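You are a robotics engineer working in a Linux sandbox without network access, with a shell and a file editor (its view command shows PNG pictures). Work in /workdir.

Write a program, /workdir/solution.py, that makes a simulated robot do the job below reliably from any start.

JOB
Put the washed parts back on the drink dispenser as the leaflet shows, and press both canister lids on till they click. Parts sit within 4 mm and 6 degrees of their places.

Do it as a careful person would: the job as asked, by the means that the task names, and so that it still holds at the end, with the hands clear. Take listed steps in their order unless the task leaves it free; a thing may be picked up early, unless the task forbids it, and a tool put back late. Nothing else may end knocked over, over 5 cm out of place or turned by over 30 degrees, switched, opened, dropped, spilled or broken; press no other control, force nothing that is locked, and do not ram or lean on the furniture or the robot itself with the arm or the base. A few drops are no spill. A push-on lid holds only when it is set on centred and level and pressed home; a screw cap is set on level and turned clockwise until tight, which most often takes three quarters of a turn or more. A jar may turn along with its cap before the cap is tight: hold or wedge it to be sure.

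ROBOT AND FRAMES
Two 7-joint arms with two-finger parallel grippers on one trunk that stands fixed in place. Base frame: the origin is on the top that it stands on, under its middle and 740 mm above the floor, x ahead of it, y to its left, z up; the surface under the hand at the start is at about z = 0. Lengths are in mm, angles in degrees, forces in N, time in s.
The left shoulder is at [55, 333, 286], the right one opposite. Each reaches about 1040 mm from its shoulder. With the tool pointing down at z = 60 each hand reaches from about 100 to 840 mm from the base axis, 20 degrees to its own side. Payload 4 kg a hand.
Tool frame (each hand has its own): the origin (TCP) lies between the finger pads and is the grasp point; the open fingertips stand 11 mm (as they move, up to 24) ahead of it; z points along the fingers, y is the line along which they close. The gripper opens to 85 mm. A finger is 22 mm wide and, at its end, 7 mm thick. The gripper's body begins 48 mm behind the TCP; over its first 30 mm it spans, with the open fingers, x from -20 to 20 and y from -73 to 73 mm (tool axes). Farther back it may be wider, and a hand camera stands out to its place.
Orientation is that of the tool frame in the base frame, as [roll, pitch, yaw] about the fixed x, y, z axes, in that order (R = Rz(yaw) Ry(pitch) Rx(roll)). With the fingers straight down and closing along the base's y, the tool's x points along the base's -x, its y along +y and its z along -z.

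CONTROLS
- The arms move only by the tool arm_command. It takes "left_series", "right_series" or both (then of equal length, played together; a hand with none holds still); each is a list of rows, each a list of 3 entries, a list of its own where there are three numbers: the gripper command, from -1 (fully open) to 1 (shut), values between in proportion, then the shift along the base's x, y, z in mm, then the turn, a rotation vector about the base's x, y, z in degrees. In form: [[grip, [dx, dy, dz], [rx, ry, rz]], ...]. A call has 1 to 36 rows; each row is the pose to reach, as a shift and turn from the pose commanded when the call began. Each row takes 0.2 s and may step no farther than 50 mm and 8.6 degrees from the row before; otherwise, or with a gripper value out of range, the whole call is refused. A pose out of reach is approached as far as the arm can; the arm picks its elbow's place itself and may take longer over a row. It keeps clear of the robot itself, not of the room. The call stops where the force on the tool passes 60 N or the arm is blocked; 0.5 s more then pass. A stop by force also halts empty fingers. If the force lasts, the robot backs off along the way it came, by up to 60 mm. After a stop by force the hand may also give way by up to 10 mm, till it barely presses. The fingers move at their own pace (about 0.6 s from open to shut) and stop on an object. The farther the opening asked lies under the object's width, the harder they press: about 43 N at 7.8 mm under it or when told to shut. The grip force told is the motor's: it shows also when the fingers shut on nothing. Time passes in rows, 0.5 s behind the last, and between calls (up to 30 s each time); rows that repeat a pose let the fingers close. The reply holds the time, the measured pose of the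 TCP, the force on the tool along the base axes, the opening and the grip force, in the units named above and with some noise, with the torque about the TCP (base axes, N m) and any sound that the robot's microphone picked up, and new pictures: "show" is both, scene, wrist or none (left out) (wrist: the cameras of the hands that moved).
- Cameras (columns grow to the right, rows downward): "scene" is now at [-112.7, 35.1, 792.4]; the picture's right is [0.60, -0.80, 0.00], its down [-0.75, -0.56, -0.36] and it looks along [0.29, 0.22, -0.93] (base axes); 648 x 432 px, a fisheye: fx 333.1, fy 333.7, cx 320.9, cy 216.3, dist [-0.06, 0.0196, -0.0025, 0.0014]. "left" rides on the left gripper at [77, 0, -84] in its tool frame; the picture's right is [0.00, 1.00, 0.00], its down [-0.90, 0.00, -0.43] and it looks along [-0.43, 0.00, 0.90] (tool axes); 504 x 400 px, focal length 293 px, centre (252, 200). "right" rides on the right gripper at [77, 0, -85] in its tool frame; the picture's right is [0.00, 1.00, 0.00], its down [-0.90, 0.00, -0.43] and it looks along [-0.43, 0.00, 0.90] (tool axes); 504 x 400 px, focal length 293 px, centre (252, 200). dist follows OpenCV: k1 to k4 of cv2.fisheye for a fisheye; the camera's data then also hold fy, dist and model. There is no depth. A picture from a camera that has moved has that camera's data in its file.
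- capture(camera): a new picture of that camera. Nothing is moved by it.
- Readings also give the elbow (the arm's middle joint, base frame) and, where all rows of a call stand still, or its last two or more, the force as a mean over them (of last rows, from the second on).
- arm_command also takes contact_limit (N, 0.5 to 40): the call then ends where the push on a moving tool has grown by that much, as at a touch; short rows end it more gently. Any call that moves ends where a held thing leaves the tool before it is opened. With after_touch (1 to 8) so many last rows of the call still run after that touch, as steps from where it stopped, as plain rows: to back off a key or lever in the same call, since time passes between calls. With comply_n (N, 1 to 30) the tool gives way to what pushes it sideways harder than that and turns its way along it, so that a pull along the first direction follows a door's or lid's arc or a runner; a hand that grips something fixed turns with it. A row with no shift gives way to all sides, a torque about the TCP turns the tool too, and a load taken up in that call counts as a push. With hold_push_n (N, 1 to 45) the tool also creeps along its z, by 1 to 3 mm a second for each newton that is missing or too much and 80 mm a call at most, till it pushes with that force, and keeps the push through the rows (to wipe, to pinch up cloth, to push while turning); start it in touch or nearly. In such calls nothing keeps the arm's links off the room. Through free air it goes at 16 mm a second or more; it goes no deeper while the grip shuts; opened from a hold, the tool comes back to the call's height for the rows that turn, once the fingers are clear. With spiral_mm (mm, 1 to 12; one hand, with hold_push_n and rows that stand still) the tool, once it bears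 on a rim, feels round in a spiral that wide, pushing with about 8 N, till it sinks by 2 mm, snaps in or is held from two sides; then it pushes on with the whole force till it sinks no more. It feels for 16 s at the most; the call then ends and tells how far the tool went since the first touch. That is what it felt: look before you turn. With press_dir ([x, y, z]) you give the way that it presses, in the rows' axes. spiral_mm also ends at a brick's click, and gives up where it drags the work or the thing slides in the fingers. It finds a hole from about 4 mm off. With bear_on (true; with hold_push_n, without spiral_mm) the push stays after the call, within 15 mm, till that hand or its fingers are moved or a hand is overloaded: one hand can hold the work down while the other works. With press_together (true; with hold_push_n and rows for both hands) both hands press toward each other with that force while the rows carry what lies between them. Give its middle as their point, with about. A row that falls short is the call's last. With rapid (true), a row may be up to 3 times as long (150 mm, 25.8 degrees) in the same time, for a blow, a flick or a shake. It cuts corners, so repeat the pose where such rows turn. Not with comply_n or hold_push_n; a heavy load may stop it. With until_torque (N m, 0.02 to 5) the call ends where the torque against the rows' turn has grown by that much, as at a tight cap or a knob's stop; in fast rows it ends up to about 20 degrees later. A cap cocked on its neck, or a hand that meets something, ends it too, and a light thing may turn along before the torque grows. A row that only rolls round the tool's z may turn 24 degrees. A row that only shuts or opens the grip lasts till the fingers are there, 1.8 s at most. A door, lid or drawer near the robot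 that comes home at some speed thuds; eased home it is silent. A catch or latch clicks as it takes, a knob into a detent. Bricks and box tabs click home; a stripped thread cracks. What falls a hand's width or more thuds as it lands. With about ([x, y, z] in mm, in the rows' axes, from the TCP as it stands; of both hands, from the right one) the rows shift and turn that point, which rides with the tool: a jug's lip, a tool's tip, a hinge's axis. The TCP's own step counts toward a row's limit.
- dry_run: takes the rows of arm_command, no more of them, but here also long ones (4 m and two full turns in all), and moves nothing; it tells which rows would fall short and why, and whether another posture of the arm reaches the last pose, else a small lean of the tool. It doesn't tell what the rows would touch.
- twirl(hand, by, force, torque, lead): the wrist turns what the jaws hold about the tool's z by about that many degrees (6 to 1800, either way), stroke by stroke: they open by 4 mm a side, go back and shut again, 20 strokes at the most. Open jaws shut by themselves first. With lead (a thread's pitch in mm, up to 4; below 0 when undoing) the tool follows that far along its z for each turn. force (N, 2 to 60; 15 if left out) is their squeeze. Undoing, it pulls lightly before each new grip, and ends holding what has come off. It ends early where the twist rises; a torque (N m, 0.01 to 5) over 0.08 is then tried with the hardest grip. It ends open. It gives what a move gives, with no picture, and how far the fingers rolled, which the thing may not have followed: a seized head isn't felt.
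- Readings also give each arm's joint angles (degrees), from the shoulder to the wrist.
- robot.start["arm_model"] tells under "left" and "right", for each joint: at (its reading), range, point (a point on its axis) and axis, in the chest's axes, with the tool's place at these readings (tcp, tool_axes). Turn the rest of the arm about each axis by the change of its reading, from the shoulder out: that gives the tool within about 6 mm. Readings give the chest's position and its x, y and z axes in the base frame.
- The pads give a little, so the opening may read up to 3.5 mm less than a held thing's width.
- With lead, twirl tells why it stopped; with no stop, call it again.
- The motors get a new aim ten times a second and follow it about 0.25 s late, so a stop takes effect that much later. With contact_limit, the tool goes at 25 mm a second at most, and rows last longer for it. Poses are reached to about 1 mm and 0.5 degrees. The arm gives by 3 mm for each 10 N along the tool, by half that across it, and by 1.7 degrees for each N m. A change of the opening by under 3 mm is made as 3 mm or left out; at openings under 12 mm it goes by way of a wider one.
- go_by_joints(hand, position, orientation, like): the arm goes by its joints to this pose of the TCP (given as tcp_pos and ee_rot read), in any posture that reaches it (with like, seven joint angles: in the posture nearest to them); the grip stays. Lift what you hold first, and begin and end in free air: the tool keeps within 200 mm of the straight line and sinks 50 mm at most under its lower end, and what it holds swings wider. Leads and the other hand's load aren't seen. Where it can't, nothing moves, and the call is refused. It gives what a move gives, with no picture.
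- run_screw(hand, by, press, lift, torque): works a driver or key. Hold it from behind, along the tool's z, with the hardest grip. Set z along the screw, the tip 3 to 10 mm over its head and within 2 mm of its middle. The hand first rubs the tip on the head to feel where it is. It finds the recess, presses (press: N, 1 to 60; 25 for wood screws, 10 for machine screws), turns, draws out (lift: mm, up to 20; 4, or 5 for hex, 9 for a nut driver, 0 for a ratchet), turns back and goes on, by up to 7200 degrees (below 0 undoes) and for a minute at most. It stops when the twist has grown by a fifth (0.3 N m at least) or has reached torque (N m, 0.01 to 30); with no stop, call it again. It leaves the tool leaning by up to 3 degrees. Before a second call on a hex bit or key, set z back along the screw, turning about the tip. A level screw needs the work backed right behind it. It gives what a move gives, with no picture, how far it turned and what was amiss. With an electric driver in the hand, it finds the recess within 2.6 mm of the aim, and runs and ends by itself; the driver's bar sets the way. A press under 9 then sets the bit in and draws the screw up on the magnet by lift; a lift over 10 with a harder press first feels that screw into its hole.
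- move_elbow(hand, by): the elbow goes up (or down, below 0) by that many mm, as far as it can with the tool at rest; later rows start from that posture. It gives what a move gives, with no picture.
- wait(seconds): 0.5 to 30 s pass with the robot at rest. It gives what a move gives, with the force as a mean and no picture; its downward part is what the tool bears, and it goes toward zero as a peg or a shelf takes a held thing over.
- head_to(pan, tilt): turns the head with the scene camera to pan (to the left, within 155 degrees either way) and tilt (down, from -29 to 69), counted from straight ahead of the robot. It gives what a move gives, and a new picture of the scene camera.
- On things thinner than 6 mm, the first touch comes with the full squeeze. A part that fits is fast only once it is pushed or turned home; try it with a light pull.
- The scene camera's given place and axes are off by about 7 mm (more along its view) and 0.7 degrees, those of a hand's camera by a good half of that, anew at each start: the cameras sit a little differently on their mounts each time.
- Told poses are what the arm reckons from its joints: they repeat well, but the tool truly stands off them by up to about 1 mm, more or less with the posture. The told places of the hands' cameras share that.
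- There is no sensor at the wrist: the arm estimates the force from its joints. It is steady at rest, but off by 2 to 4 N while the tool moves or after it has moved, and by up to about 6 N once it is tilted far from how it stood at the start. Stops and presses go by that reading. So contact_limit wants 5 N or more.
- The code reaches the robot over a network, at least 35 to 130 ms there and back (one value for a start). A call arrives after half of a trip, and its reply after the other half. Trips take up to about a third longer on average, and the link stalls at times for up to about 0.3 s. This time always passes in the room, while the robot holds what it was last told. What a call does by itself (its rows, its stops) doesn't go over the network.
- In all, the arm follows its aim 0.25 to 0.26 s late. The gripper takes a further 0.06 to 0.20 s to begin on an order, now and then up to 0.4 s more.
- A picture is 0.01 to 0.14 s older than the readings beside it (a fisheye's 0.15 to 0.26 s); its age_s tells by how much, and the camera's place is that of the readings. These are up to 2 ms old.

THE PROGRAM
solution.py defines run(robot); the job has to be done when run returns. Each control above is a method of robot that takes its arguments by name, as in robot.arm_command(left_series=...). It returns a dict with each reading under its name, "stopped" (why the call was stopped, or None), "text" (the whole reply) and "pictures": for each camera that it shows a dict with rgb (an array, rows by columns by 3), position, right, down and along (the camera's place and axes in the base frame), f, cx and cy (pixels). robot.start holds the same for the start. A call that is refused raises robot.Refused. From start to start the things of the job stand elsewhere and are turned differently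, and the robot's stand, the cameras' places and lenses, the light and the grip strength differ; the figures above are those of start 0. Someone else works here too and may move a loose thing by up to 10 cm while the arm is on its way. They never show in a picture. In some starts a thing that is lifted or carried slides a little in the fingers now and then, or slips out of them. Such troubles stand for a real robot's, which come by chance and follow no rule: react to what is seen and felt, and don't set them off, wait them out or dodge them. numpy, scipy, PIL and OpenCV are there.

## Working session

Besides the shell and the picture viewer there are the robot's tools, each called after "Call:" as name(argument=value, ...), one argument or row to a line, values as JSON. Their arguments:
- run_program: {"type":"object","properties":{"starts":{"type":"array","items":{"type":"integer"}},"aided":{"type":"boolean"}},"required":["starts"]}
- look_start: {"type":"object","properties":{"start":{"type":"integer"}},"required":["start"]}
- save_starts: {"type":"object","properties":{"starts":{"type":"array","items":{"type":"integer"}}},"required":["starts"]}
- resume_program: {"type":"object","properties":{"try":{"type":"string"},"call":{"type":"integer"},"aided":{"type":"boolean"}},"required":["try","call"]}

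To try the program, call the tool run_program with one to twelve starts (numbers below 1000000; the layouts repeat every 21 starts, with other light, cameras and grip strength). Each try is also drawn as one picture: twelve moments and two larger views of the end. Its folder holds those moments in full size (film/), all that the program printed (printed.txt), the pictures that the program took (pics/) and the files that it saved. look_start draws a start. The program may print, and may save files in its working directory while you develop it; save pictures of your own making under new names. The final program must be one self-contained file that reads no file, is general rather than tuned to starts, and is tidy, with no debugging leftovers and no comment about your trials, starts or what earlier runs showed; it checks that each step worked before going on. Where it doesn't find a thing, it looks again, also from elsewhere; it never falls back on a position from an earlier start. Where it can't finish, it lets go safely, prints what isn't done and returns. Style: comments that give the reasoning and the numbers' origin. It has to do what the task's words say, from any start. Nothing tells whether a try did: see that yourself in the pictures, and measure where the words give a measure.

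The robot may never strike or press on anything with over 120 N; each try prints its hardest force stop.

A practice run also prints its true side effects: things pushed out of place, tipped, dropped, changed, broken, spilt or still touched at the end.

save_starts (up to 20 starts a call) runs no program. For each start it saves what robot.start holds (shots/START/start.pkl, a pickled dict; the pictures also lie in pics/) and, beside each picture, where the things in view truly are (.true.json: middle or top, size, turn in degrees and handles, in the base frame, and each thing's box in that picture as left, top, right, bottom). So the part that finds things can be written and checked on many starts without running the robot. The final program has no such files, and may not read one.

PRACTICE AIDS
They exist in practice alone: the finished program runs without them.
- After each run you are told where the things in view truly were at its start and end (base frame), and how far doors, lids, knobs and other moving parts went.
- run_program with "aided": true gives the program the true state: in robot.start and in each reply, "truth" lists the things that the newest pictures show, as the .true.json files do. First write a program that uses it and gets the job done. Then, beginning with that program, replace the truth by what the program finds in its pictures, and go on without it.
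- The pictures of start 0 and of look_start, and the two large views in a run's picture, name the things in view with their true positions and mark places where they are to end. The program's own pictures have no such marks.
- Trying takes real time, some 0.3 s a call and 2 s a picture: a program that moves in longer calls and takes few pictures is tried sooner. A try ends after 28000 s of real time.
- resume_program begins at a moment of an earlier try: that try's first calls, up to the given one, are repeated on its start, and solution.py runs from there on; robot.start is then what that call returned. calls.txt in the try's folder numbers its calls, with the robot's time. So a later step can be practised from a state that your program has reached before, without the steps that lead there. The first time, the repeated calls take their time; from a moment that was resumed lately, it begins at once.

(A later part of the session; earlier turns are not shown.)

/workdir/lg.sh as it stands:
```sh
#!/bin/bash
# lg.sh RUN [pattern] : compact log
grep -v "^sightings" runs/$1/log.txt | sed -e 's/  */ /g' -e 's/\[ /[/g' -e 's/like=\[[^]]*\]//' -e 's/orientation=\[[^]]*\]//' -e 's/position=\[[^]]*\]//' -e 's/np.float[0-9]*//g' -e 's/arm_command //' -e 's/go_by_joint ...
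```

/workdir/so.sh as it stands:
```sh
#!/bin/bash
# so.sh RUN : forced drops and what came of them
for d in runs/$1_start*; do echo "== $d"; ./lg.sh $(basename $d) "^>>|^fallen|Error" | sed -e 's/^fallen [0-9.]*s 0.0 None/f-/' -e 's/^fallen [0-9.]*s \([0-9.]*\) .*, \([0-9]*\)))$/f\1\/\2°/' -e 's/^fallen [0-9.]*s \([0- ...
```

Call:
run_program(
  starts=[210,211,212,213,214,215,216,217,218,219],
  aided=true,
)

```text
start 210: the program ran to its end; ended at 1177 s after 467 calls; force stops 0; side effects: none; picture: runs/044_start210/film.png
truly, at the start (base frame, mm): drip pan middle [199.0, -92.0, 12.0], turned 12.0 degrees; cup grid middle [376.0, -175.0, 11.0], turned -105.0 degrees; bowl bridge middle [435.0, 66.0, 13.0], turned 101.0 degrees; mixing funnel middle [475.0, 389.0, 23.0], turned -139.0 degrees; cocoa canister middle [366.0, 490.0, 45.0], turned 93.0 degrees; powder rotor middle [349.0, 664.0, 37.0], turned 2.0 degrees; steam hood middle [258.0, 656.0, 10.0], turned -124.0 degrees; malt canister middle [185.0, 498.0, 45.0], turned -52.0 degrees; powder rotor middle [407.0, 593.0, 37.0], turned 117.0 degrees; canister lid middle [165.0, 101.0, 10.0], turned -37.0 degrees; canister lid middle [189.0, -250.0, 10.0], turned 43.0 degrees; leaflet middle [625.0, 37.0, 133.0], turned -96.0 degrees; drink dispenser middle [270.0, 300.0, 87.0], turned -90.0 degrees
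truly, at the end (base frame, mm): drip pan middle [218.0, 300.0, 24.0], turned -90.0 degrees; cup grid middle [219.0, 300.0, 38.0], turned 91.0 degrees; bowl bridge middle [237.0, 300.0, 138.0], turned 90.0 degrees; mixing funnel middle [238.0, 346.0, 136.0], turned -34.0 degrees; steam hood middle [239.0, 253.0, 161.0], turned -153.0 degrees; cocoa canister middle [372.0, 848.0, 29.0], turned -141.0 degrees; powder rotor middle [325.0, 345.0, 202.0], turned 0.0 degrees; mixing funnel middle [238.0, 254.0, 136.0], turned -150.0 degrees; steam hood middle [239.0, 346.0, 161.0], turned -169.0 degrees; malt canister middle [299.0, 255.0, 210.0], turned -90.0 degrees; powder rotor middle [244.0, 451.0, 16.0], turned 83.0 degrees; canister lid middle [165.0, 101.0, 10.0], turned -37.0 degrees; canister lid middle [189.0, -250.0, 10.0], turned 43.0 degrees; leaflet middle [625.0, 37.0, 133.0], turned -96.0 degrees; drink dispenser middle [270.0, 300.0, 87.0], turned -90.0 degrees

start 211: the program ran to its end; ended at 1261 s after 427 calls; force stops 0; side effects: none; picture: runs/044_start211/film.png
truly, at the start (base frame, mm): drip pan middle [913.0, 9.0, 12.0], turned 90.0 degrees; cup grid middle [725.0, -53.0, 11.0], turned 80.0 degrees; bowl bridge middle [605.0, -88.0, 13.0], turned 92.0 degrees; mixing funnel middle [162.0, 182.0, 23.0], turned 87.0 degrees; steam hood middle [113.0, -173.0, 10.0], turned 179.0 degrees; cocoa canister middle [280.0, -77.0, 45.0], turned -4.0 degrees; powder rotor middle [127.0, -71.0, 37.0], turned -85.0 degrees; mixing funnel middle [364.0, 126.0, 23.0], turned 106.0 degrees; steam hood middle [219.0, -318.0, 10.0], turned 150.0 degrees; malt canister middle [187.0, 37.0, 45.0], turned -179.0 degrees; powder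 rotor middle [-108.0, -225.0, 37.0], turned -166.0 degrees; canister lid middle [658.0, -339.0, 10.0], turned -90.0 degrees; canister lid middle [804.0, -216.0, 10.0], turned 36.0 degrees; drink dispenser middle [450.0, -80.0, 87.0], turned 0.0 degrees
truly, at the end (base frame, mm): drip pan middle [450.0, -130.0, 24.0], turned 0.0 degrees; cup grid middle [450.0, -130.0, 38.0], turned -180.0 degrees; bowl bridge middle [451.0, -112.0, 138.0], turned 0.0 degrees; mixing funnel middle [496.0, -112.0, 136.0], turned 42.0 degrees; steam hood middle [496.0, -113.0, 161.0], turned -150.0 degrees; cocoa canister middle [179.0, -232.0, 69.0], turned -93.0 degrees; powder rotor middle [127.0, -71.0, 37.0], turned -85.0 degrees; mixing funnel middle [406.0, -112.0, 136.0], turned 91.0 degrees; steam hood middle [407.0, -112.0, 161.0], turned -126.0 degrees; malt canister middle [187.0, 37.0, 45.0], turned -179.0 degrees; powder rotor middle [-108.0, -225.0, 37.0], turned -166.0 degrees; canister lid middle [658.0, -339.0, 10.0], turned -90.0 degrees; canister lid middle [804.0, -216.0, 10.0], turned 36.0 degrees; drink dispenser middle [450.0, -80.0, 87.0], turned 0.0 degrees; leaflet middle [763.0, 263.0, 133.0], turned -10.0 degrees

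start 212: the program ran to its end; ended at 576 s after 155 calls; force stops 0; side effects: none; picture: runs/044_start212/film.png
truly, at the start (base frame, mm): drip pan middle [203.0, -80.0, 12.0], turned -31.0 degrees; cup grid middle [190.0, 132.0, 11.0], turned 16.0 degrees; bowl bridge middle [452.0, 263.0, 13.0], turned -91.0 degrees; mixing funnel middle [406.0, 551.0, 23.0], turned -13.0 degrees; steam hood middle [-11.0, 677.0, 10.0], turned 98.0 degrees; cocoa canister middle [238.0, 522.0, 45.0], turned -81.0 degrees; powder rotor middle [495.0, 695.0, 37.0], turned 25.0 degrees; mixing funnel middle [185.0, 864.0, 23.0], turned 88.0 degrees; steam hood middle [-9.0, 412.0, 10.0], turned 83.0 degrees; malt canister middle [285.0, 641.0, 45.0], turned -103.0 degrees; powder rotor middle [360.0, 794.0, 37.0], turned 58.0 degrees; canister lid middle [456.0, 65.0, 10.0], turned 68.0 degrees; canister lid middle [371.0, -51.0, 10.0], turned 49.0 degrees; drink dispenser middle [270.0, 350.0, 87.0], turned -90.0 degrees; leaflet middle [644.0, 18.0, 133.0], turned -92.0 degrees
truly, at the end (base frame, mm): drip pan middle [202.0, 206.0, 54.0], turned 6.0 degrees; cup grid middle [190.0, 131.0, 11.0], turned 16.0 degrees; bowl bridge middle [452.0, 263.0, 13.0], turned -91.0 degrees; mixing funnel middle [406.0, 551.0, 23.0], turned -13.0 degrees; steam hood middle [-11.0, 677.0, 10.0], turned 98.0 degrees; cocoa canister middle [238.0, 522.0, 45.0], turned -81.0 degrees; powder rotor middle [495.0, 695.0, 37.0], turned 25.0 degrees; mixing funnel middle [185.0, 864.0, 23.0], turned 88.0 degrees; steam hood middle [-9.0, 412.0, 10.0], turned 83.0 degrees; malt canister middle [285.0, 641.0, 45.0], turned -103.0 degrees; powder rotor middle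 [360.0, 794.0, 37.0], turned 58.0 degrees; canister lid middle [456.0, 65.0, 10.0], turned 68.0 degrees; canister lid middle [371.0, -51.0, 10.0], turned 49.0 degrees; leaflet middle [644.0, 18.0, 133.0], turned -92.0 degrees; drink dispenser middle [270.0, 350.0, 87.0], turned -90.0 degrees

start 213: the program ran to its end; ended at 730 s after 176 calls; force stops 0; side effects: none; picture: runs/044_start213/film.png
truly, at the start (base frame, mm): drip pan middle [303.0, 250.0, 12.0], turned 1.0 degrees; cup grid middle [330.0, 376.0, 11.0], turned -3.0 degrees; bowl bridge middle [302.0, 484.0, 13.0], turned 2.0 degrees; mixing funnel middle [275.0, 982.0, 23.0], turned 92.0 degrees; steam hood middle [177.0, 815.0, 10.0], turned 131.0 degrees; cocoa canister middle [302.0, 809.0, 45.0], turned -93.0 degrees; powder rotor middle [351.0, 984.0, 37.0], turned 125.0 degrees; mixing funnel middle [428.0, 1019.0, 23.0], turned -9.0 degrees; steam hood middle [91.0, 1029.0, 10.0], turned -79.0 degrees; malt canister middle [505.0, 888.0, 45.0], turned 56.0 degrees; powder rotor middle [156.0, 936.0, 37.0], turned 17.0 degrees; canister lid middle [486.0, 195.0, 10.0], turned -37.0 degrees; canister lid middle [111.0, 139.0, 10.0], turned -134.0 degrees; tiffin lid middle [365.0, 2.0, 10.0], turned -90.0 degrees; medium tiffin tin middle [263.0, -95.0, 24.0], turned -90.0 degrees; tiffin handle middle [358.0, -165.0, 21.0], turned -90.0 degrees
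truly, at the end (base frame, mm): drip pan middle [269.0, 651.0, 24.0], turned 90.0 degrees; cup grid middle [269.0, 651.0, 38.0], turned 90.0 degrees; bowl bridge middle [288.0, 651.0, 138.0], turned -90.0 degrees; mixing funnel middle [335.0, 804.0, 93.0], turned 92.0 degrees; steam hood middle [177.0, 815.0, 10.0], turned 131.0 degrees; cocoa canister middle [304.0, 808.0, 45.0], turned -92.0 degrees; powder rotor middle [351.0, 984.0, 37.0], turned 125.0 degrees; mixing funnel middle [428.0, 1019.0, 23.0], turned -9.0 degrees; steam hood middle [91.0, 1029.0, 10.0], turned -79.0 degrees; malt canister middle [505.0, 888.0, 45.0], turned 56.0 degrees; powder rotor middle [156.0, 936.0, 37.0], turned 17.0 degrees; canister lid middle [486.0, 195.0, 10.0], turned -37.0 degrees; canister lid middle [111.0, 139.0, 10.0], turned -134.0 degrees; drink dispenser middle [320.0, 650.0, 87.0], turned -90.0 degrees; tiffin lid middle [365.0, 2.0, 10.0], turned -90.0 degrees; medium tiffin tin middle [263.0, -95.0, 24.0], turned -90.0 degrees

start 214: the program ran to its end; ended at 1065 s after 512 calls; force stops 0; side effects: none; picture: runs/044_start214/film.png
truly, at the start (base frame, mm): drip pan middle [250.0, 208.0, 12.0], turned 5.0 degrees; cup grid middle [298.0, 337.0, 11.0], turned -4.0 degrees; bowl bridge middle [259.0, 442.0, 13.0], turned -4.0 degrees; mixing funnel middle [317.0, 1074.0, 23.0], turned 105.0 degrees; steam hood middle [509.0, 914.0, 10.0], turned 147.0 degrees; cocoa canister middle [63.0, 835.0, 45.0], turned -156.0 degrees; powder rotor middle [234.0, 811.0, 37.0], turned -20.0 degrees; mixing funnel middle [267.0, 983.0, 23.0], turned -132.0 degrees; steam hood middle [485.0, 706.0, 10.0], turned 41.0 degrees; malt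 canister middle [37.0, 620.0, 45.0], turned 30.0 degrees; powder rotor middle [124.0, 1123.0, 37.0], turned 156.0 degrees; canister lid middle [234.0, 89.0, 10.0], turned -93.0 degrees; canister lid middle [183.0, -26.0, 10.0], turned -80.0 degrees; drink dispenser middle [270.0, 600.0, 87.0], turned -90.0 degrees; leaflet middle [516.0, 374.0, 133.0], turned -91.0 degrees; tiffin lid middle [315.0, -48.0, 10.0], turned -90.0 degrees
truly, at the end (base frame, mm): drip pan middle [219.0, 601.0, 24.0], turned 90.0 degrees; cup grid middle [220.0, 602.0, 38.0], turned 90.0 degrees; bowl bridge middle [237.0, 601.0, 138.0], turned 90.0 degrees; cocoa canister middle [299.0, 645.0, 210.0], turned -90.0 degrees; mixing funnel middle [238.0, 647.0, 136.0], turned -177.0 degrees; steam hood middle [239.0, 648.0, 161.0], turned 40.0 degrees; malt canister middle [299.0, 556.0, 210.0], turned -90.0 degrees; canister lid middle [326.0, 645.0, 258.0], turned 90.0 degrees; canister lid middle [326.0, 556.0, 258.0], turned -90.0 degrees; leaflet middle [516.0, 374.0, 133.0], turned -91.0 degrees; drink dispenser middle [270.0, 600.0, 87.0], turned -90.0 degrees

start 215: the program ran to its end; ended at 850 s after 336 calls; force stops 0; side effects: none; picture: runs/044_start215/film.png
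truly, at the start (base frame, mm): drip pan middle [298.0, -50.0, 12.0], turned 0.0 degrees; cup grid middle [186.0, 75.0, 11.0], turned -9.0 degrees; bowl bridge middle [325.0, 190.0, 13.0], turned -1.0 degrees; mixing funnel middle [68.0, 753.0, 23.0], turned 140.0 degrees; steam hood middle [199.0, 733.0, 10.0], turned 98.0 degrees; cocoa canister middle [321.0, 522.0, 45.0], turned 91.0 degrees; powder rotor middle [395.0, 606.0, 37.0], turned -152.0 degrees; mixing funnel middle [510.0, 597.0, 23.0], turned -165.0 degrees; steam hood middle [292.0, 831.0, 10.0], turned -33.0 degrees; malt canister middle [233.0, 614.0, 45.0], turned -95.0 degrees; powder rotor middle [393.0, 711.0, 37.0], turned 171.0 degrees; canister lid middle [464.0, 63.0, 10.0], turned -125.0 degrees; canister lid middle [245.0, -184.0, 10.0], turned -132.0 degrees; drink dispenser middle [320.0, 350.0, 87.0], turned -90.0 degrees; leaflet middle [687.0, 69.0, 133.0], turned -96.0 degrees
truly, at the end (base frame, mm): drip pan middle [270.0, 352.0, 24.0], turned 90.0 degrees; cup grid middle [271.0, 352.0, 38.0], turned 90.0 degrees; bowl bridge middle [288.0, 350.0, 138.0], turned -90.0 degrees; mixing funnel middle [288.0, 395.0, 136.0], turned 49.0 degrees; steam hood middle [225.0, 567.0, 27.0], turned 2.0 degrees; cocoa canister middle [321.0, 522.0, 45.0], turned 91.0 degrees; powder rotor middle [395.0, 606.0, 37.0], turned -152.0 degrees; mixing funnel middle [287.0, 305.0, 136.0], turned -179.0 degrees; steam hood middle [289.0, 396.0, 161.0], turned -138.0 degrees; malt canister middle [234.0, 614.0, 45.0], turned -95.0 degrees; powder rotor middle [393.0, 711.0, 37.0], turned 171.0 degrees; canister lid middle [464.0, 63.0, 10.0], turned -125.0 degrees; canister lid middle [245.0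, -184.0, 10.0], turned -132.0 degrees; drink dispenser middle [320.0, 350.0, 87.0], turned -90.0 degrees

start 216: the program ran to its end; ended at 897 s after 436 calls; force stops 0; side effects: none; picture: runs/044_start216/film.png
truly, at the start (base frame, mm): drip pan middle [182.0, -30.0, 12.0], turned 8.0 degrees; cup grid middle [141.0, 139.0, 11.0], turned -138.0 degrees; bowl bridge middle [439.0, 23.0, 13.0], turned -85.0 degrees; mixing funnel middle [546.0, 670.0, 23.0], turned -69.0 degrees; steam hood middle [292.0, 683.0, 10.0], turned -44.0 degrees; cocoa canister middle [381.0, 554.0, 45.0], turned -80.0 degrees; powder rotor middle [550.0, 852.0, 37.0], turned -128.0 degrees; mixing funnel middle [280.0, 867.0, 23.0], turned 123.0 degrees; steam hood middle [232.0, 554.0, 10.0], turned 161.0 degrees; malt canister middle [127.0, 802.0, 45.0], turned -96.0 degrees; powder rotor middle [437.0, 743.0, 37.0], turned 80.0 degrees; canister lid middle [366.0, -174.0, 10.0], turned 113.0 degrees; canister lid middle [78.0, -208.0, 10.0], turned 86.0 degrees; drink dispenser middle [320.0, 350.0, 87.0], turned -90.0 degrees; leaflet middle [649.0, 12.0, 133.0], turned -98.0 degrees
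truly, at the end (base frame, mm): drip pan middle [269.0, 350.0, 24.0], turned -90.0 degrees; cup grid middle [270.0, 350.0, 38.0], turned -90.0 degrees; bowl bridge middle [287.0, 350.0, 138.0], turned -90.0 degrees; mixing funnel middle [287.0, 395.0, 136.0], turned -69.0 degrees; steam hood middle [251.0, 618.0, 10.0], turned 153.0 degrees; cocoa canister middle [383.0, 554.0, 45.0], turned -80.0 degrees; mixing funnel middle [287.0, 305.0, 136.0], turned 88.0 degrees; steam hood middle [287.0, 395.0, 161.0], turned 116.0 degrees; malt canister middle [127.0, 802.0, 45.0], turned -96.0 degrees; powder rotor middle [437.0, 743.0, 37.0], turned 80.0 degrees; canister lid middle [366.0, -174.0, 10.0], turned 113.0 degrees; canister lid middle [78.0, -208.0, 10.0], turned 86.0 degrees; drink dispenser middle [320.0, 350.0, 87.0], turned -90.0 degrees; leaflet middle [649.0, 12.0, 133.0], turned -98.0 degrees; tiffin lid middle [365.0, -298.0, 10.0], turned -90.0 degrees

start 217: the program ran to its end; ended at 1058 s after 518 calls; force stops 0; side effects: none; picture: runs/044_start217/film.png
truly, at the start (base frame, mm): drip pan middle [214.0, 173.0, 12.0], turned -6.0 degrees; cup grid middle [228.0, 319.0, 11.0], turned -3.0 degrees; bowl bridge middle [224.0, 430.0, 13.0], turned 172.0 degrees; mixing funnel middle [503.0, 861.0, 23.0], turned -43.0 degrees; steam hood middle [314.0, 773.0, 10.0], turned -21.0 degrees; cocoa canister middle [233.0, 941.0, 45.0], turned 153.0 degrees; powder rotor middle [236.0, 1082.0, 37.0], turned 56.0 degrees; mixing funnel middle [52.0, 832.0, 23.0], turned -100.0 degrees; steam hood middle [435.0, 967.0, 10.0], turned -77.0 degrees; malt canister middle [461.0, 612.0, 45.0], turned 3.0 degrees; powder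 rotor middle [101.0, 1031.0, 37.0], turned -128.0 degrees; canister lid middle [412.0, 166.0, 10.0], turned -91.0 degrees; canister lid middle [153.0, 31.0, 10.0], turned -100.0 degrees; drink dispenser middle [270.0, 600.0, 87.0], turned -90.0 degrees; tiffin lid middle [315.0, -48.0, 10.0], turned -90.0 degrees; medium tiffin tin middle [213.0, -145.0, 24.0], turned -90.0 degrees
truly, at the end (base frame, mm): drip pan middle [219.0, 600.0, 24.0], turned 90.0 degrees; cup grid middle [220.0, 601.0, 38.0], turned -90.0 degrees; bowl bridge middle [238.0, 600.0, 138.0], turned 90.0 degrees; cocoa canister middle [299.0, 644.0, 210.0], turned -90.0 degrees; mixing funnel middle [238.0, 646.0, 136.0], turned -101.0 degrees; steam hood middle [237.0, 647.0, 161.0], turned -65.0 degrees; malt canister middle [299.0, 556.0, 210.0], turned -90.0 degrees; canister lid middle [326.0, 556.0, 258.0], turned 90.0 degrees; canister lid middle [326.0, 645.0, 258.0], turned 90.0 degrees; drink dispenser middle [270.0, 600.0, 87.0], turned -90.0 degrees; leaflet middle [654.0, 349.0, 133.0], turned -90.0 degrees; tiffin lid middle [315.0, -48.0, 10.0], turned -90.0 degrees; tiffin handle middle [308.0, -215.0, 21.0], turned -90.0 degrees; medium tiffin tin middle [213.0, -145.0, 24.0], turned -90.0 degrees

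start 218: the program ran to its end; ended at 641 s after 223 calls; force stops 0; side effects: none; picture: runs/044_start218/film.png
truly, at the start (base frame, mm): drip pan middle [298.0, 250.0, 12.0], turned 0.0 degrees; cup grid middle [360.0, 383.0, 11.0], turned -6.0 degrees; bowl bridge middle [324.0, 492.0, 13.0], turned 1.0 degrees; steam hood middle [107.0, 896.0, 10.0], turned 173.0 degrees; cocoa canister middle [573.0, 916.0, 45.0], turned 57.0 degrees; powder rotor middle [275.0, 829.0, 37.0], turned 104.0 degrees; mixing funnel middle [285.0, 1037.0, 23.0], turned -146.0 degrees; steam hood middle [379.0, 1170.0, 10.0], turned 64.0 degrees; malt canister middle [343.0, 911.0, 45.0], turned -83.0 degrees; powder rotor middle [84.0, 744.0, 37.0], turned -108.0 degrees; canister lid middle [456.0, 208.0, 10.0], turned -147.0 degrees; canister lid middle [231.0, 111.0, 10.0], turned 143.0 degrees; tiffin lid middle [365.0, 2.0, 10.0], turned -90.0 degrees; medium tiffin tin middle [263.0, -95.0, 24.0], turned -90.0 degrees; tiffin handle middle [358.0, -165.0, 21.0], turned -90.0 degrees
truly, at the end (base frame, mm): drip pan middle [271.0, 650.0, 24.0], turned 90.0 degrees; cup grid middle [272.0, 651.0, 38.0], turned 90.0 degrees; bowl bridge middle [56.0, 657.0, 16.0], turned -86.0 degrees; mixing funnel middle [517.0, 744.0, 23.0], turned -57.0 degrees; steam hood middle [107.0, 896.0, 10.0], turned 173.0 degrees; cocoa canister middle [573.0, 916.0, 45.0], turned 57.0 degrees; powder rotor middle [275.0, 829.0, 37.0], turned 104.0 degrees; mixing funnel middle [285.0, 1037.0, 23.0], turned -146.0 degrees; steam hood middle [379.0, 1170.0, 10.0], turned 64.0 degrees; malt canister middle [343.0, 911.0, 45.0], turned -83.0 degrees; powder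 rotor middle [1.0, 745.0, 37.0], turned -144.0 degrees; canister lid middle [456.0, 208.0, 10.0], turned -147.0 degrees; canister lid middle [231.0, 111.0, 10.0], turned 143.0 degrees; tiffin lid middle [365.0, 2.0, 10.0], turned -90.0 degrees; tiffin handle middle [358.0, -165.0, 21.0], turned -90.0 degrees; medium tiffin tin middle [263.0, -95.0, 24.0], turned -90.0 degrees

start 219: the program ran to its end; ended at 776 s after 417 calls; force stops 0; side effects: none; picture: runs/044_start219/film.png
truly, at the start (base frame, mm): drip pan middle [258.0, -70.0, 12.0], turned 14.0 degrees; cup grid middle [232.0, 71.0, 11.0], turned 1.0 degrees; bowl bridge middle [343.0, 193.0, 13.0], turned -2.0 degrees; mixing funnel middle [310.0, 744.0, 23.0], turned 163.0 degrees; steam hood middle [495.0, 546.0, 10.0], turned 155.0 degrees; cocoa canister middle [263.0, 512.0, 45.0], turned -95.0 degrees; powder rotor middle [232.0, 873.0, 37.0], turned 156.0 degrees; mixing funnel middle [85.0, 609.0, 23.0], turned -123.0 degrees; steam hood middle [202.0, 787.0, 10.0], turned 132.0 degrees; malt canister middle [289.0, 605.0, 45.0], turned -98.0 degrees; powder rotor middle [582.0, 568.0, 37.0], turned 62.0 degrees; canister lid middle [436.0, -39.0, 10.0], turned -87.0 degrees; canister lid middle [422.0, -146.0, 10.0], turned 82.0 degrees; leaflet middle [630.0, -10.0, 133.0], turned -85.0 degrees; drink dispenser middle [320.0, 350.0, 87.0], turned -90.0 degrees; tiffin lid middle [365.0, -298.0, 10.0], turned -90.0 degrees
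truly, at the end (base frame, mm): drip pan middle [269.0, 350.0, 24.0], turned -90.0 degrees; cup grid middle [270.0, 351.0, 38.0], turned 89.0 degrees; bowl bridge middle [286.0, 350.0, 138.0], turned 90.0 degrees; mixing funnel middle [287.0, 395.0, 136.0], turned 51.0 degrees; steam hood middle [287.0, 304.0, 161.0], turned 170.0 degrees; cocoa canister middle [349.0, 396.0, 210.0], turned -90.0 degrees; mixing funnel middle [286.0, 304.0, 136.0], turned 92.0 degrees; steam hood middle [287.0, 395.0, 161.0], turned 73.0 degrees; malt canister middle [348.0, 305.0, 210.0], turned -90.0 degrees; canister lid middle [376.0, 396.0, 258.0], turned -90.0 degrees; canister lid middle [375.0, 305.0, 258.0], turned 90.0 degrees; drink dispenser middle [320.0, 350.0, 87.0], turned -90.0 degrees; leaflet middle [631.0, -10.0, 133.0], turned -85.0 degrees
```

```bash
cd /workdir; ./so.sh 044
```

```text
== runs/044_start210
;DROP drip pan [381.2 -48.8 127.8];slip;f0.21/0°
  DROP bowl bridge [254.4 170. 153.3];slip;f0.4/0°;no grasp takes the bowl bridge to its place;f0.27/0°;slip;f0.23/0°
  DROP powder rotor [-65.9 80.4 282.3];slip;f-;the powder rotor is not to be seen;Not done: powder rotor, canister lid, canister lid;
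== runs/044_start211
;DROP steam hood [-207.7 -221.1 116.8];slip;f0.21/0°
  DROP cocoa canister [-113.7 6.3 232. ];slip;f0.28/90°;no grasp takes the cocoa canister to its place;f0.26/90°;no grasp takes the cocoa canister to its place;f0.27/90°;moved;f-;the cocoa canister is not to be seen;Not done: cocoa canister, malt canister, powder rotor, powder rotor, c;
== runs/044_start212
;DROP drip pan [141.3 -45.3 217.1];slip;f-;the drip pan is not to be seen;Not done: drip pan, cup grid, bowl bridge, mixing funnel, mixing funne;
== runs/044_start213
moved
  DROP mixing funnel [-153.5 -22.4 180.9];slip;f0.32/132°;moved;f0.06/132°;f0.01/132°;moved;f0.11/132°;f0.24/132°;no grasp takes the mixing funnel to its place;f0.3/132°;no grasp takes the mixing funnel to its place;f0.31/132°;no grasp takes the mixing funnel to its place;f0.26/132°;no grasp takes the mixing funnel to its place;f0.15/132°;no grasp takes the mixing funnel to its place;f0.23/132°;no grasp takes the mixing funnel to its place;f0.23/132°;no grasp takes the mixing funnel to its place;f0.3/132°;no grasp takes the mixing funnel to its place;Not done: mixing funnel, mixing funnel, steam hood, steam hood, cocoa ;
== runs/044_start214
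;DROP steam hood [-78.3 -9.5 194.2];slip;f-;f0.28/0°
  DROP malt canister [-15.1 -131.1 206.5];slip;f0.38/90°
  DROP powder rotor [-176.9 -22.1 209.6];slip;f0.15/99°
  DROP powder rotor [-344.8 -28.8 117.3];slip;f0.23/0°;the canister lid does not sit in its place;All parts are in place.;
== runs/044_start215
;DROP drip pan [307.4 22.1 171.3];slip;f0.15/11°;lower failed
  DROP steam hood [-266. -26.7 165.9];slip;f-;the steam hood is not to be seen;Not done: steam hood, cocoa canister, malt canister, powder rotor, pow;
== runs/044_start216
lower failed
  DROP steam hood [-202.5 14.1 169.4];slip;f-;moved;Not done: steam hood, cocoa canister, malt canister, powder rotor, pow;
== runs/044_start217
;DROP cup grid [186.3 20.1 206.9];slip;f0.31/10°;slip;f0.16/0°;slip;f0.35/0°
  DROP steam hood [-339.3 137. 149. ];slip;f0.3/0°
  DROP powder rotor [-311.3 -33.8 208.7];slip;f0.14/99°;f0.23/99°;lower failed
  DROP canister lid [194.4 181.3 267. ];slip;f0.39/0°;All parts are in place.;
== runs/044_start218
slip over its seat
  DROP cup grid [246.7 33.7 122.1];slip;f0.37/0°
  DROP bowl bridge [-21.4 -78.1 197.4];slip;f-;the bowl bridge is not to be seen;Not done: bowl bridge, mixing funnel, mixing funnel, steam hood, steam;
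== runs/044_start219
;DROP drip pan [410.6 -52.4 121.5];slip;f0.26/0°
  DROP mixing funnel [-379.9 -7.9 115.1];slip;f0.37/0°
  DROP powder rotor [-415.5 -7.6 190.2];slip;f0.25/0°
  DROP canister lid [159.2 173.7 241.6];slip;f0.37/0°;All parts are in place.;
```

```bash
cd /workdir; ./lg.sh 044_start210 | grep -v -E "capture" | awk '/PLAN.*cocoa/{f=1} f' | grep -v -E " view |^refresh" | cut -c1-200 | awk '/FORCED/{exit} 1' | sed -n '1p;8,48p'
```

```text
PLAN 0.7s ('left', 'cocoa canister', 21, [0. , -3. , 85.6], [0.0, 0.0, -1.0], [-29.5, 24. , 0. , 127. , 0. , 28.9, -153. ], [-3.7, -2.2, 0. , 119.9, -0. , 62.3, 3.6])
 #248 856s left 10 rows to 1.00 [-0.5 -0.3 119.6] [0.2 0.1 -0.1] -> [341.6 487.9 205.4] q [-27. 9. 3. 117. -0. 54. -153.] w 58.0 F [-0.9 0.4 -1.5] 
 #249 860s J left    -> [312. 426.7 340.6] q [-22. -5. -1. 105. -0. 80. -152.] w 58.0 F [-0.4 -0.8 0.4] 
 #250 870s J left    -> [321.9 345.5 287.5] q [-4. -4. -0. 114. -0. 70. 4.] w 58.0 F [0.2 -0.3 0.8] 
measure 2.1s in hand [0.1 -3.1 86.5] [90. 0. -179.9] err ([-1. , 0.4, 0. , 0.3], 0) ('dispenser', [-0.9, 0.3, -0. , -0. ])
 #252 875s left 3 rows to 1.00 [-0.4 -0.3 -23. ] [0.1 -0. -0.3] cl=8 -> [321.2 345.6 264.3] q [-4. -3. -0. 118. -0. 65. 4.] w 58.0 F [-0.5 -1.6 1.6] 
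measure 3.3s in hand [0.1 -3.1 86.5] [90. 0. -179.9] err ([-0.8, 0.5, -0.2, -0.2], 0) ('dispenser', [-0.9, 0.6, -0. , -0. ])
 #254 881s left 6 rows to 1.00 [0.3 -0.1 -15.8] [0.1 -0.1 0.2] cl=8 -> [321.8 345.4 250.9] q [-4. -2. -0. 120. -0. 63. 4.] w 58.0 F [0.9 -2.3 2.6] stopped in row 6 (left hand): the force on the tool c
measure 2.5s in hand [0. -3.2 86.4] [90. 0. -179.9] err ([-0.1, 0.3, -0.5, -0.2], 0) ('dispenser', [-1. , 0.3, -0. , 0. ])
 #256 887s left 4 rows to -0.51 [0. 0. 0.] [0. 0. 0.] -> [321.7 345.3 250.9] q [-4. -2. -0. 120. 0. 62. 4.] w 64.1 F [1.1 -2. 2.2] 
 #257 888s left 4 rows to -0.51 [0. 0. 37.] [0. 0. 0.] -> [320.8 345.5 287.9] q [-4. -5. -0. 115. 0. 70. 4.] w 64.1 F [0.1 -1.9 1.5] 
inspected cocoa canister [-0.5 1. 0. -0. 0. -0.2]
PLAN 1.1s ('left', 'malt canister', 20, [-0. , -1.2, 87.4], [0.0, -0.21, -0.98], [-49.3, 22.7, 0. , 132. , 3.6, 37.2, 7.5], [12.6, 8. , 0. , 110. , -2.7, 73.8, -11.6])
 #259 893s J left    -> [311.7 426.4 340.3] q [-20. -6. 1. 106. 0. 80. 3.] w 64.1 F [1.1 -1.8 1.7] 
 #260 895s J left    -> [203.5 514. 206.9] q [-47. 7. 3. 121. 2. 64. 10.] w 64.1 F [1.8 -0.7 1.1] 
 #261 896s left 4 rows to -0.74 [0. 0. 0.] [0. 0. 0.] -> [204.4 514.3 207.4] q [-47. 7. 3. 121. 2. 64. 10.] w 74.2 F [1.9 -1. 2.1] 
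 #263 901s left 9 rows to -0.74 [0.4 -0.3 -96. ] [-0. -0.1 -0.1] cl=8 -> [204.7 513.9 111.3] q [-50. 19. -0. 130. 3. 42. 8.] w 74.2 F [-0.2 -2.2 2.3] 
 #265 903s left 2 rows to -0.74 [0.3 0.1 -23.9] [-0. 0.2 -0.2] cl=8 -> [205.2 513.9 87.4] q [-49. 23. 0. 132. 4. 38. 7.] w 74.2 F [-0.3 -0.5 1.7] 
 #267 905s left 4 rows to 1.00 [0. 0. 0.] [0. 0. 0.] -> [205.2 513.9 87.7] q [-49. 23. 0. 132. 4. 38. 7.] w 58.0 F [-0.4 -0.4 1.8] 
 #268 908s left 10 rows to 1.00 [-0.1 0.1 119.7] [0. -0.2 -0.2] -> [205. 513.5 207.6] q [-49. 6. 0. 121. 2. 64. 10.] w 58.0 F [0.7 -0.5 0.1] 
 #269 912s J left    -> [407.2 494.7 229.1] q [-25. 19. -1. 99. 1. 68. -1.] w 58.0 F [0.5 -0.9 2.6] 
 #270 914s J left    -> [579.6 330.7 240.1] q [-1. 32. -1. 76. 0. 72. -12.] w 58.0 F [0. -0.2 0.1] 
 #271 917s J left    -> [322.9 255.7 289.3] q [12. 6. -1. 105. -2. 81. -12.] w 58.0 F [0.8 -0.7 0.7] 
measure 3.2s in hand [0.1 -0.9 87.9] [90. 0. -167.8] err ([0.2, 0.9, 0.4, 0.2], 0) ('dispenser', [-0.7, 0.6, -0. , -0. ])
 #273 922s left 3 rows to 1.00 [0.9 -0.2 -23.4] [-0.1 0.3 -0.2] cl=8 -> [323.8 255.2 265.6] q [12. 8. -1. 108. -3. 77. -12.] w 58.0 F [-0.3 -1.7 -0.3] 
measure 1.9s in hand [0.1 -0.9 87.8] [90. 0. -167.8] err ([-0.8, 0.3, -0.2, -0.3], 0) ('dispenser', [-0.9, 0.9, -0. , 0. ])
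 #275 927s left 6 rows to 1.00 [-0.1 0.6 -15.8] [0. -0.3 0.3] cl=8 -> [324.2 255.4 252.5] q [12. 8. -1. 110. -2. 74. -12.] w 58.0 F [0.5 -1.7 6.3] 
 #276 928s left 1 rows to 1.00 [0.5 -0.4 2.7] [0. 0. 0.] -> [324.1 255.4 252.6] q [12. 8. -1. 110. -2. 74. -12.] w 58.0 F [-0.4 -1.6 2.4] 
measure 2.0s in hand [0.1 -1. 87.8] [90. 0. -167.8] err ([-0.7, 0.6, -0.2, 0.1], 0) ('dispenser', [-0.9, 0.7, -0. , -0. ])
 #278 932s left 4 rows to -0.51 [0. 0. 0.] [0. 0. 0.] -> [324.1 255.4 252.7] q [12. 8. -1. 110. -2. 74. -12.] w 64.1 F [0.2 -1.4 1.7] 
 #279 933s left 4 rows to -0.51 [0. 0. 37.] [0. 0. 0.] -> [324.6 255.5 289.9] q [12. 6. -1. 105. -2. 81. -12.] w 64.1 F [-0.4 -2. 0.2] 
inspected malt canister [0.3 1.1 0. -0. 0. 0.1]
PLAN 1.1s ('left', 'powder rotor', 25, [0. , 0. , 76.5], [0.0, 0.0, -1.0], [-37.2, 34.6, 0. , 106.9, 0. , 38.5, 9.8], [-3.7, -1.5, 0. , 120.1, -0. , 61.4, -86.3])
 #281 937s J left    -> [450.1 330.9 339.6] q [-0. 11. 0. 88. -0. 81. -12.] w 64.1 F [0.2 -2.2 1.1] 
 #282 939s J left    -> [406.4 592.5 196. ] q [-37. 23. 1. 99. -0. 58. 10.] w 64.1 F [-1. -2.7 1.4] 
 #283 940s left 4 rows to 0.34 [0. 0. 0.] [0. 0. 0.] -> [406.7 592.2 195.8] q [-37. 23. 1. 99. -0. 58. 10.] w 28.1 F [-0.8 -2.9 1.1] 
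 #285 944s left 9 rows to 0.34 [-0.3 0.3 -95.3] [-0.1 0.2 -1. ] cl=8 -> [406.2 592.4 100.9] q [-37. 32. 1. 105. -0. 43. 11.] w 28.1 F [0. -0.7 2.3] 
 #287 945s left 2 rows to 0.34 [0. -0. -24.4] [0.1 -0.4 0. ] cl=8 -> [406.2 592.2 76.5] q [-37. 34. 1. 107. -1. 38. 11.] w 28.1 F [0. -2. 2.7] 
 #289 947s left 4 rows to 1.00 [0. 0. 0.] [0. 0. 0.] -> [406.3 592.2 76.8] q [-37. 34. 1. 107. -1. 38. 11.] w 11.9 F [0.2 -2.3 3.1] 
 #290 949s left 10 rows to 1.00 [0.3 0.4 119.7] [-0. 0.1 -0.2] -> [406.5 592.3 196.6] q [-36. 23. 1. 98. -0. 58. 12.] w 11.9 F [0.5 -2.1 0.2] 
 #291 951s J left    -> [424.1 469. 339.7] q [-22. 11. -1. 88. 0. 81. 12.] w 11.9 F [0.3 -0.9 -0.6] 
 #292 955s J left    -> [349.2 366.1 359.1] q [-11. -3. -4. 100. 0. 83. -65.] w 11.9 F [0.6 -1.2 0.1] 
```

View /workdir/runs/044_start210/film.png

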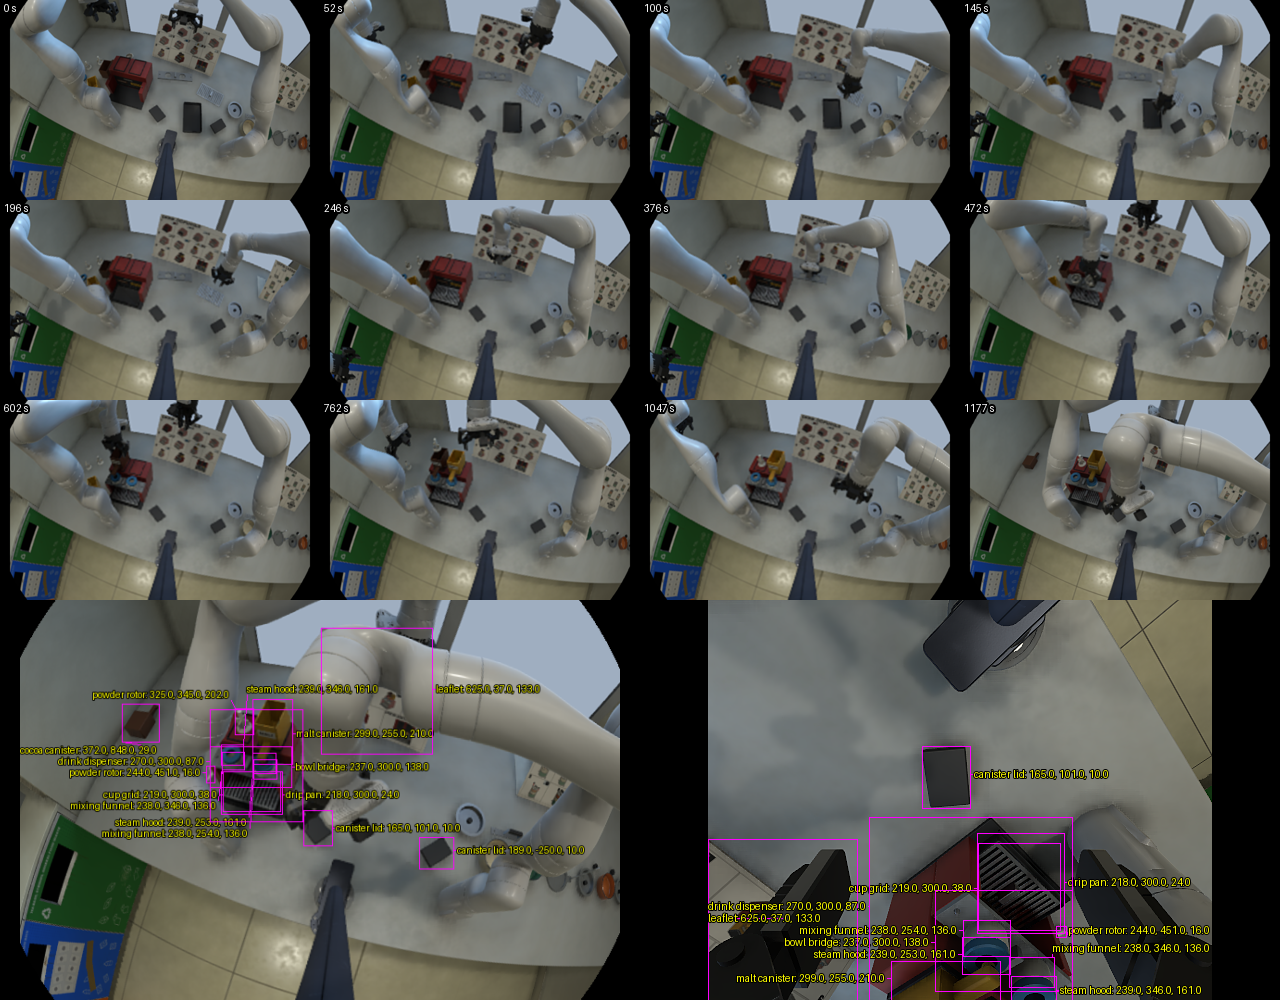

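```bash
cd /workdir; ls; wc -l src/*.py; ls keep; cat lg.sh; ls runs | tail -30
```

```text
__pycache__
build.sh
cal.pkl
dev.py
dims.json
edit.py
explib.py
keep
kin.py
layouts.pkl
lg.sh
meas.py
mont.py
pics
pk.py
runs
shots
sm.sh
so.sh
solution.py
src
start0
v
vis.py
   199 src/a_geom.py
   200 src/b_parts.py
    77 src/c_arm.py
   251 src/d_vision.py
   265 src/e_plan.py
   155 src/f_body.py
   294 src/g_find.py
   381 src/h_job.py
   104 src/z_dev.py
  1926 total
final_v1.py
final_v2.py
final_v3.py
final_v4.py
#!/bin/bash
# lg.sh RUN [pattern] : compact log
grep -v "^sightings" runs/$1/log.txt | sed -e 's/  */ /g' -e 's/\[ /[/g' -e 's/like=\[[^]]*\]//' -e 's/orientation=\[[^]]*\]//' -e 's/position=\[[^]]*\]//' -e 's/np.float[0-9]*//g' -e 's/arm_command //' -e 's/go_by_joints hand=/J /' -e 's/_series=/ /' -e 's/contact_limit/cl/' -e 's/ t=[0-9.None]*//' | grep -E "${2:-.}"
039_start4
040_start10
040_start13
040_start16
040_start3
041_start12
041_start9
042_start121
042_start122
042_start123
042_start124
042_start125
042_start126
042_start127
042_start128
042_start129
042_start130
042_start131
042_start132
043_start128
044_start210
044_start211
044_start212
044_start213
044_start214
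044_start215
044_start216
044_start217
044_start218
044_start219
```

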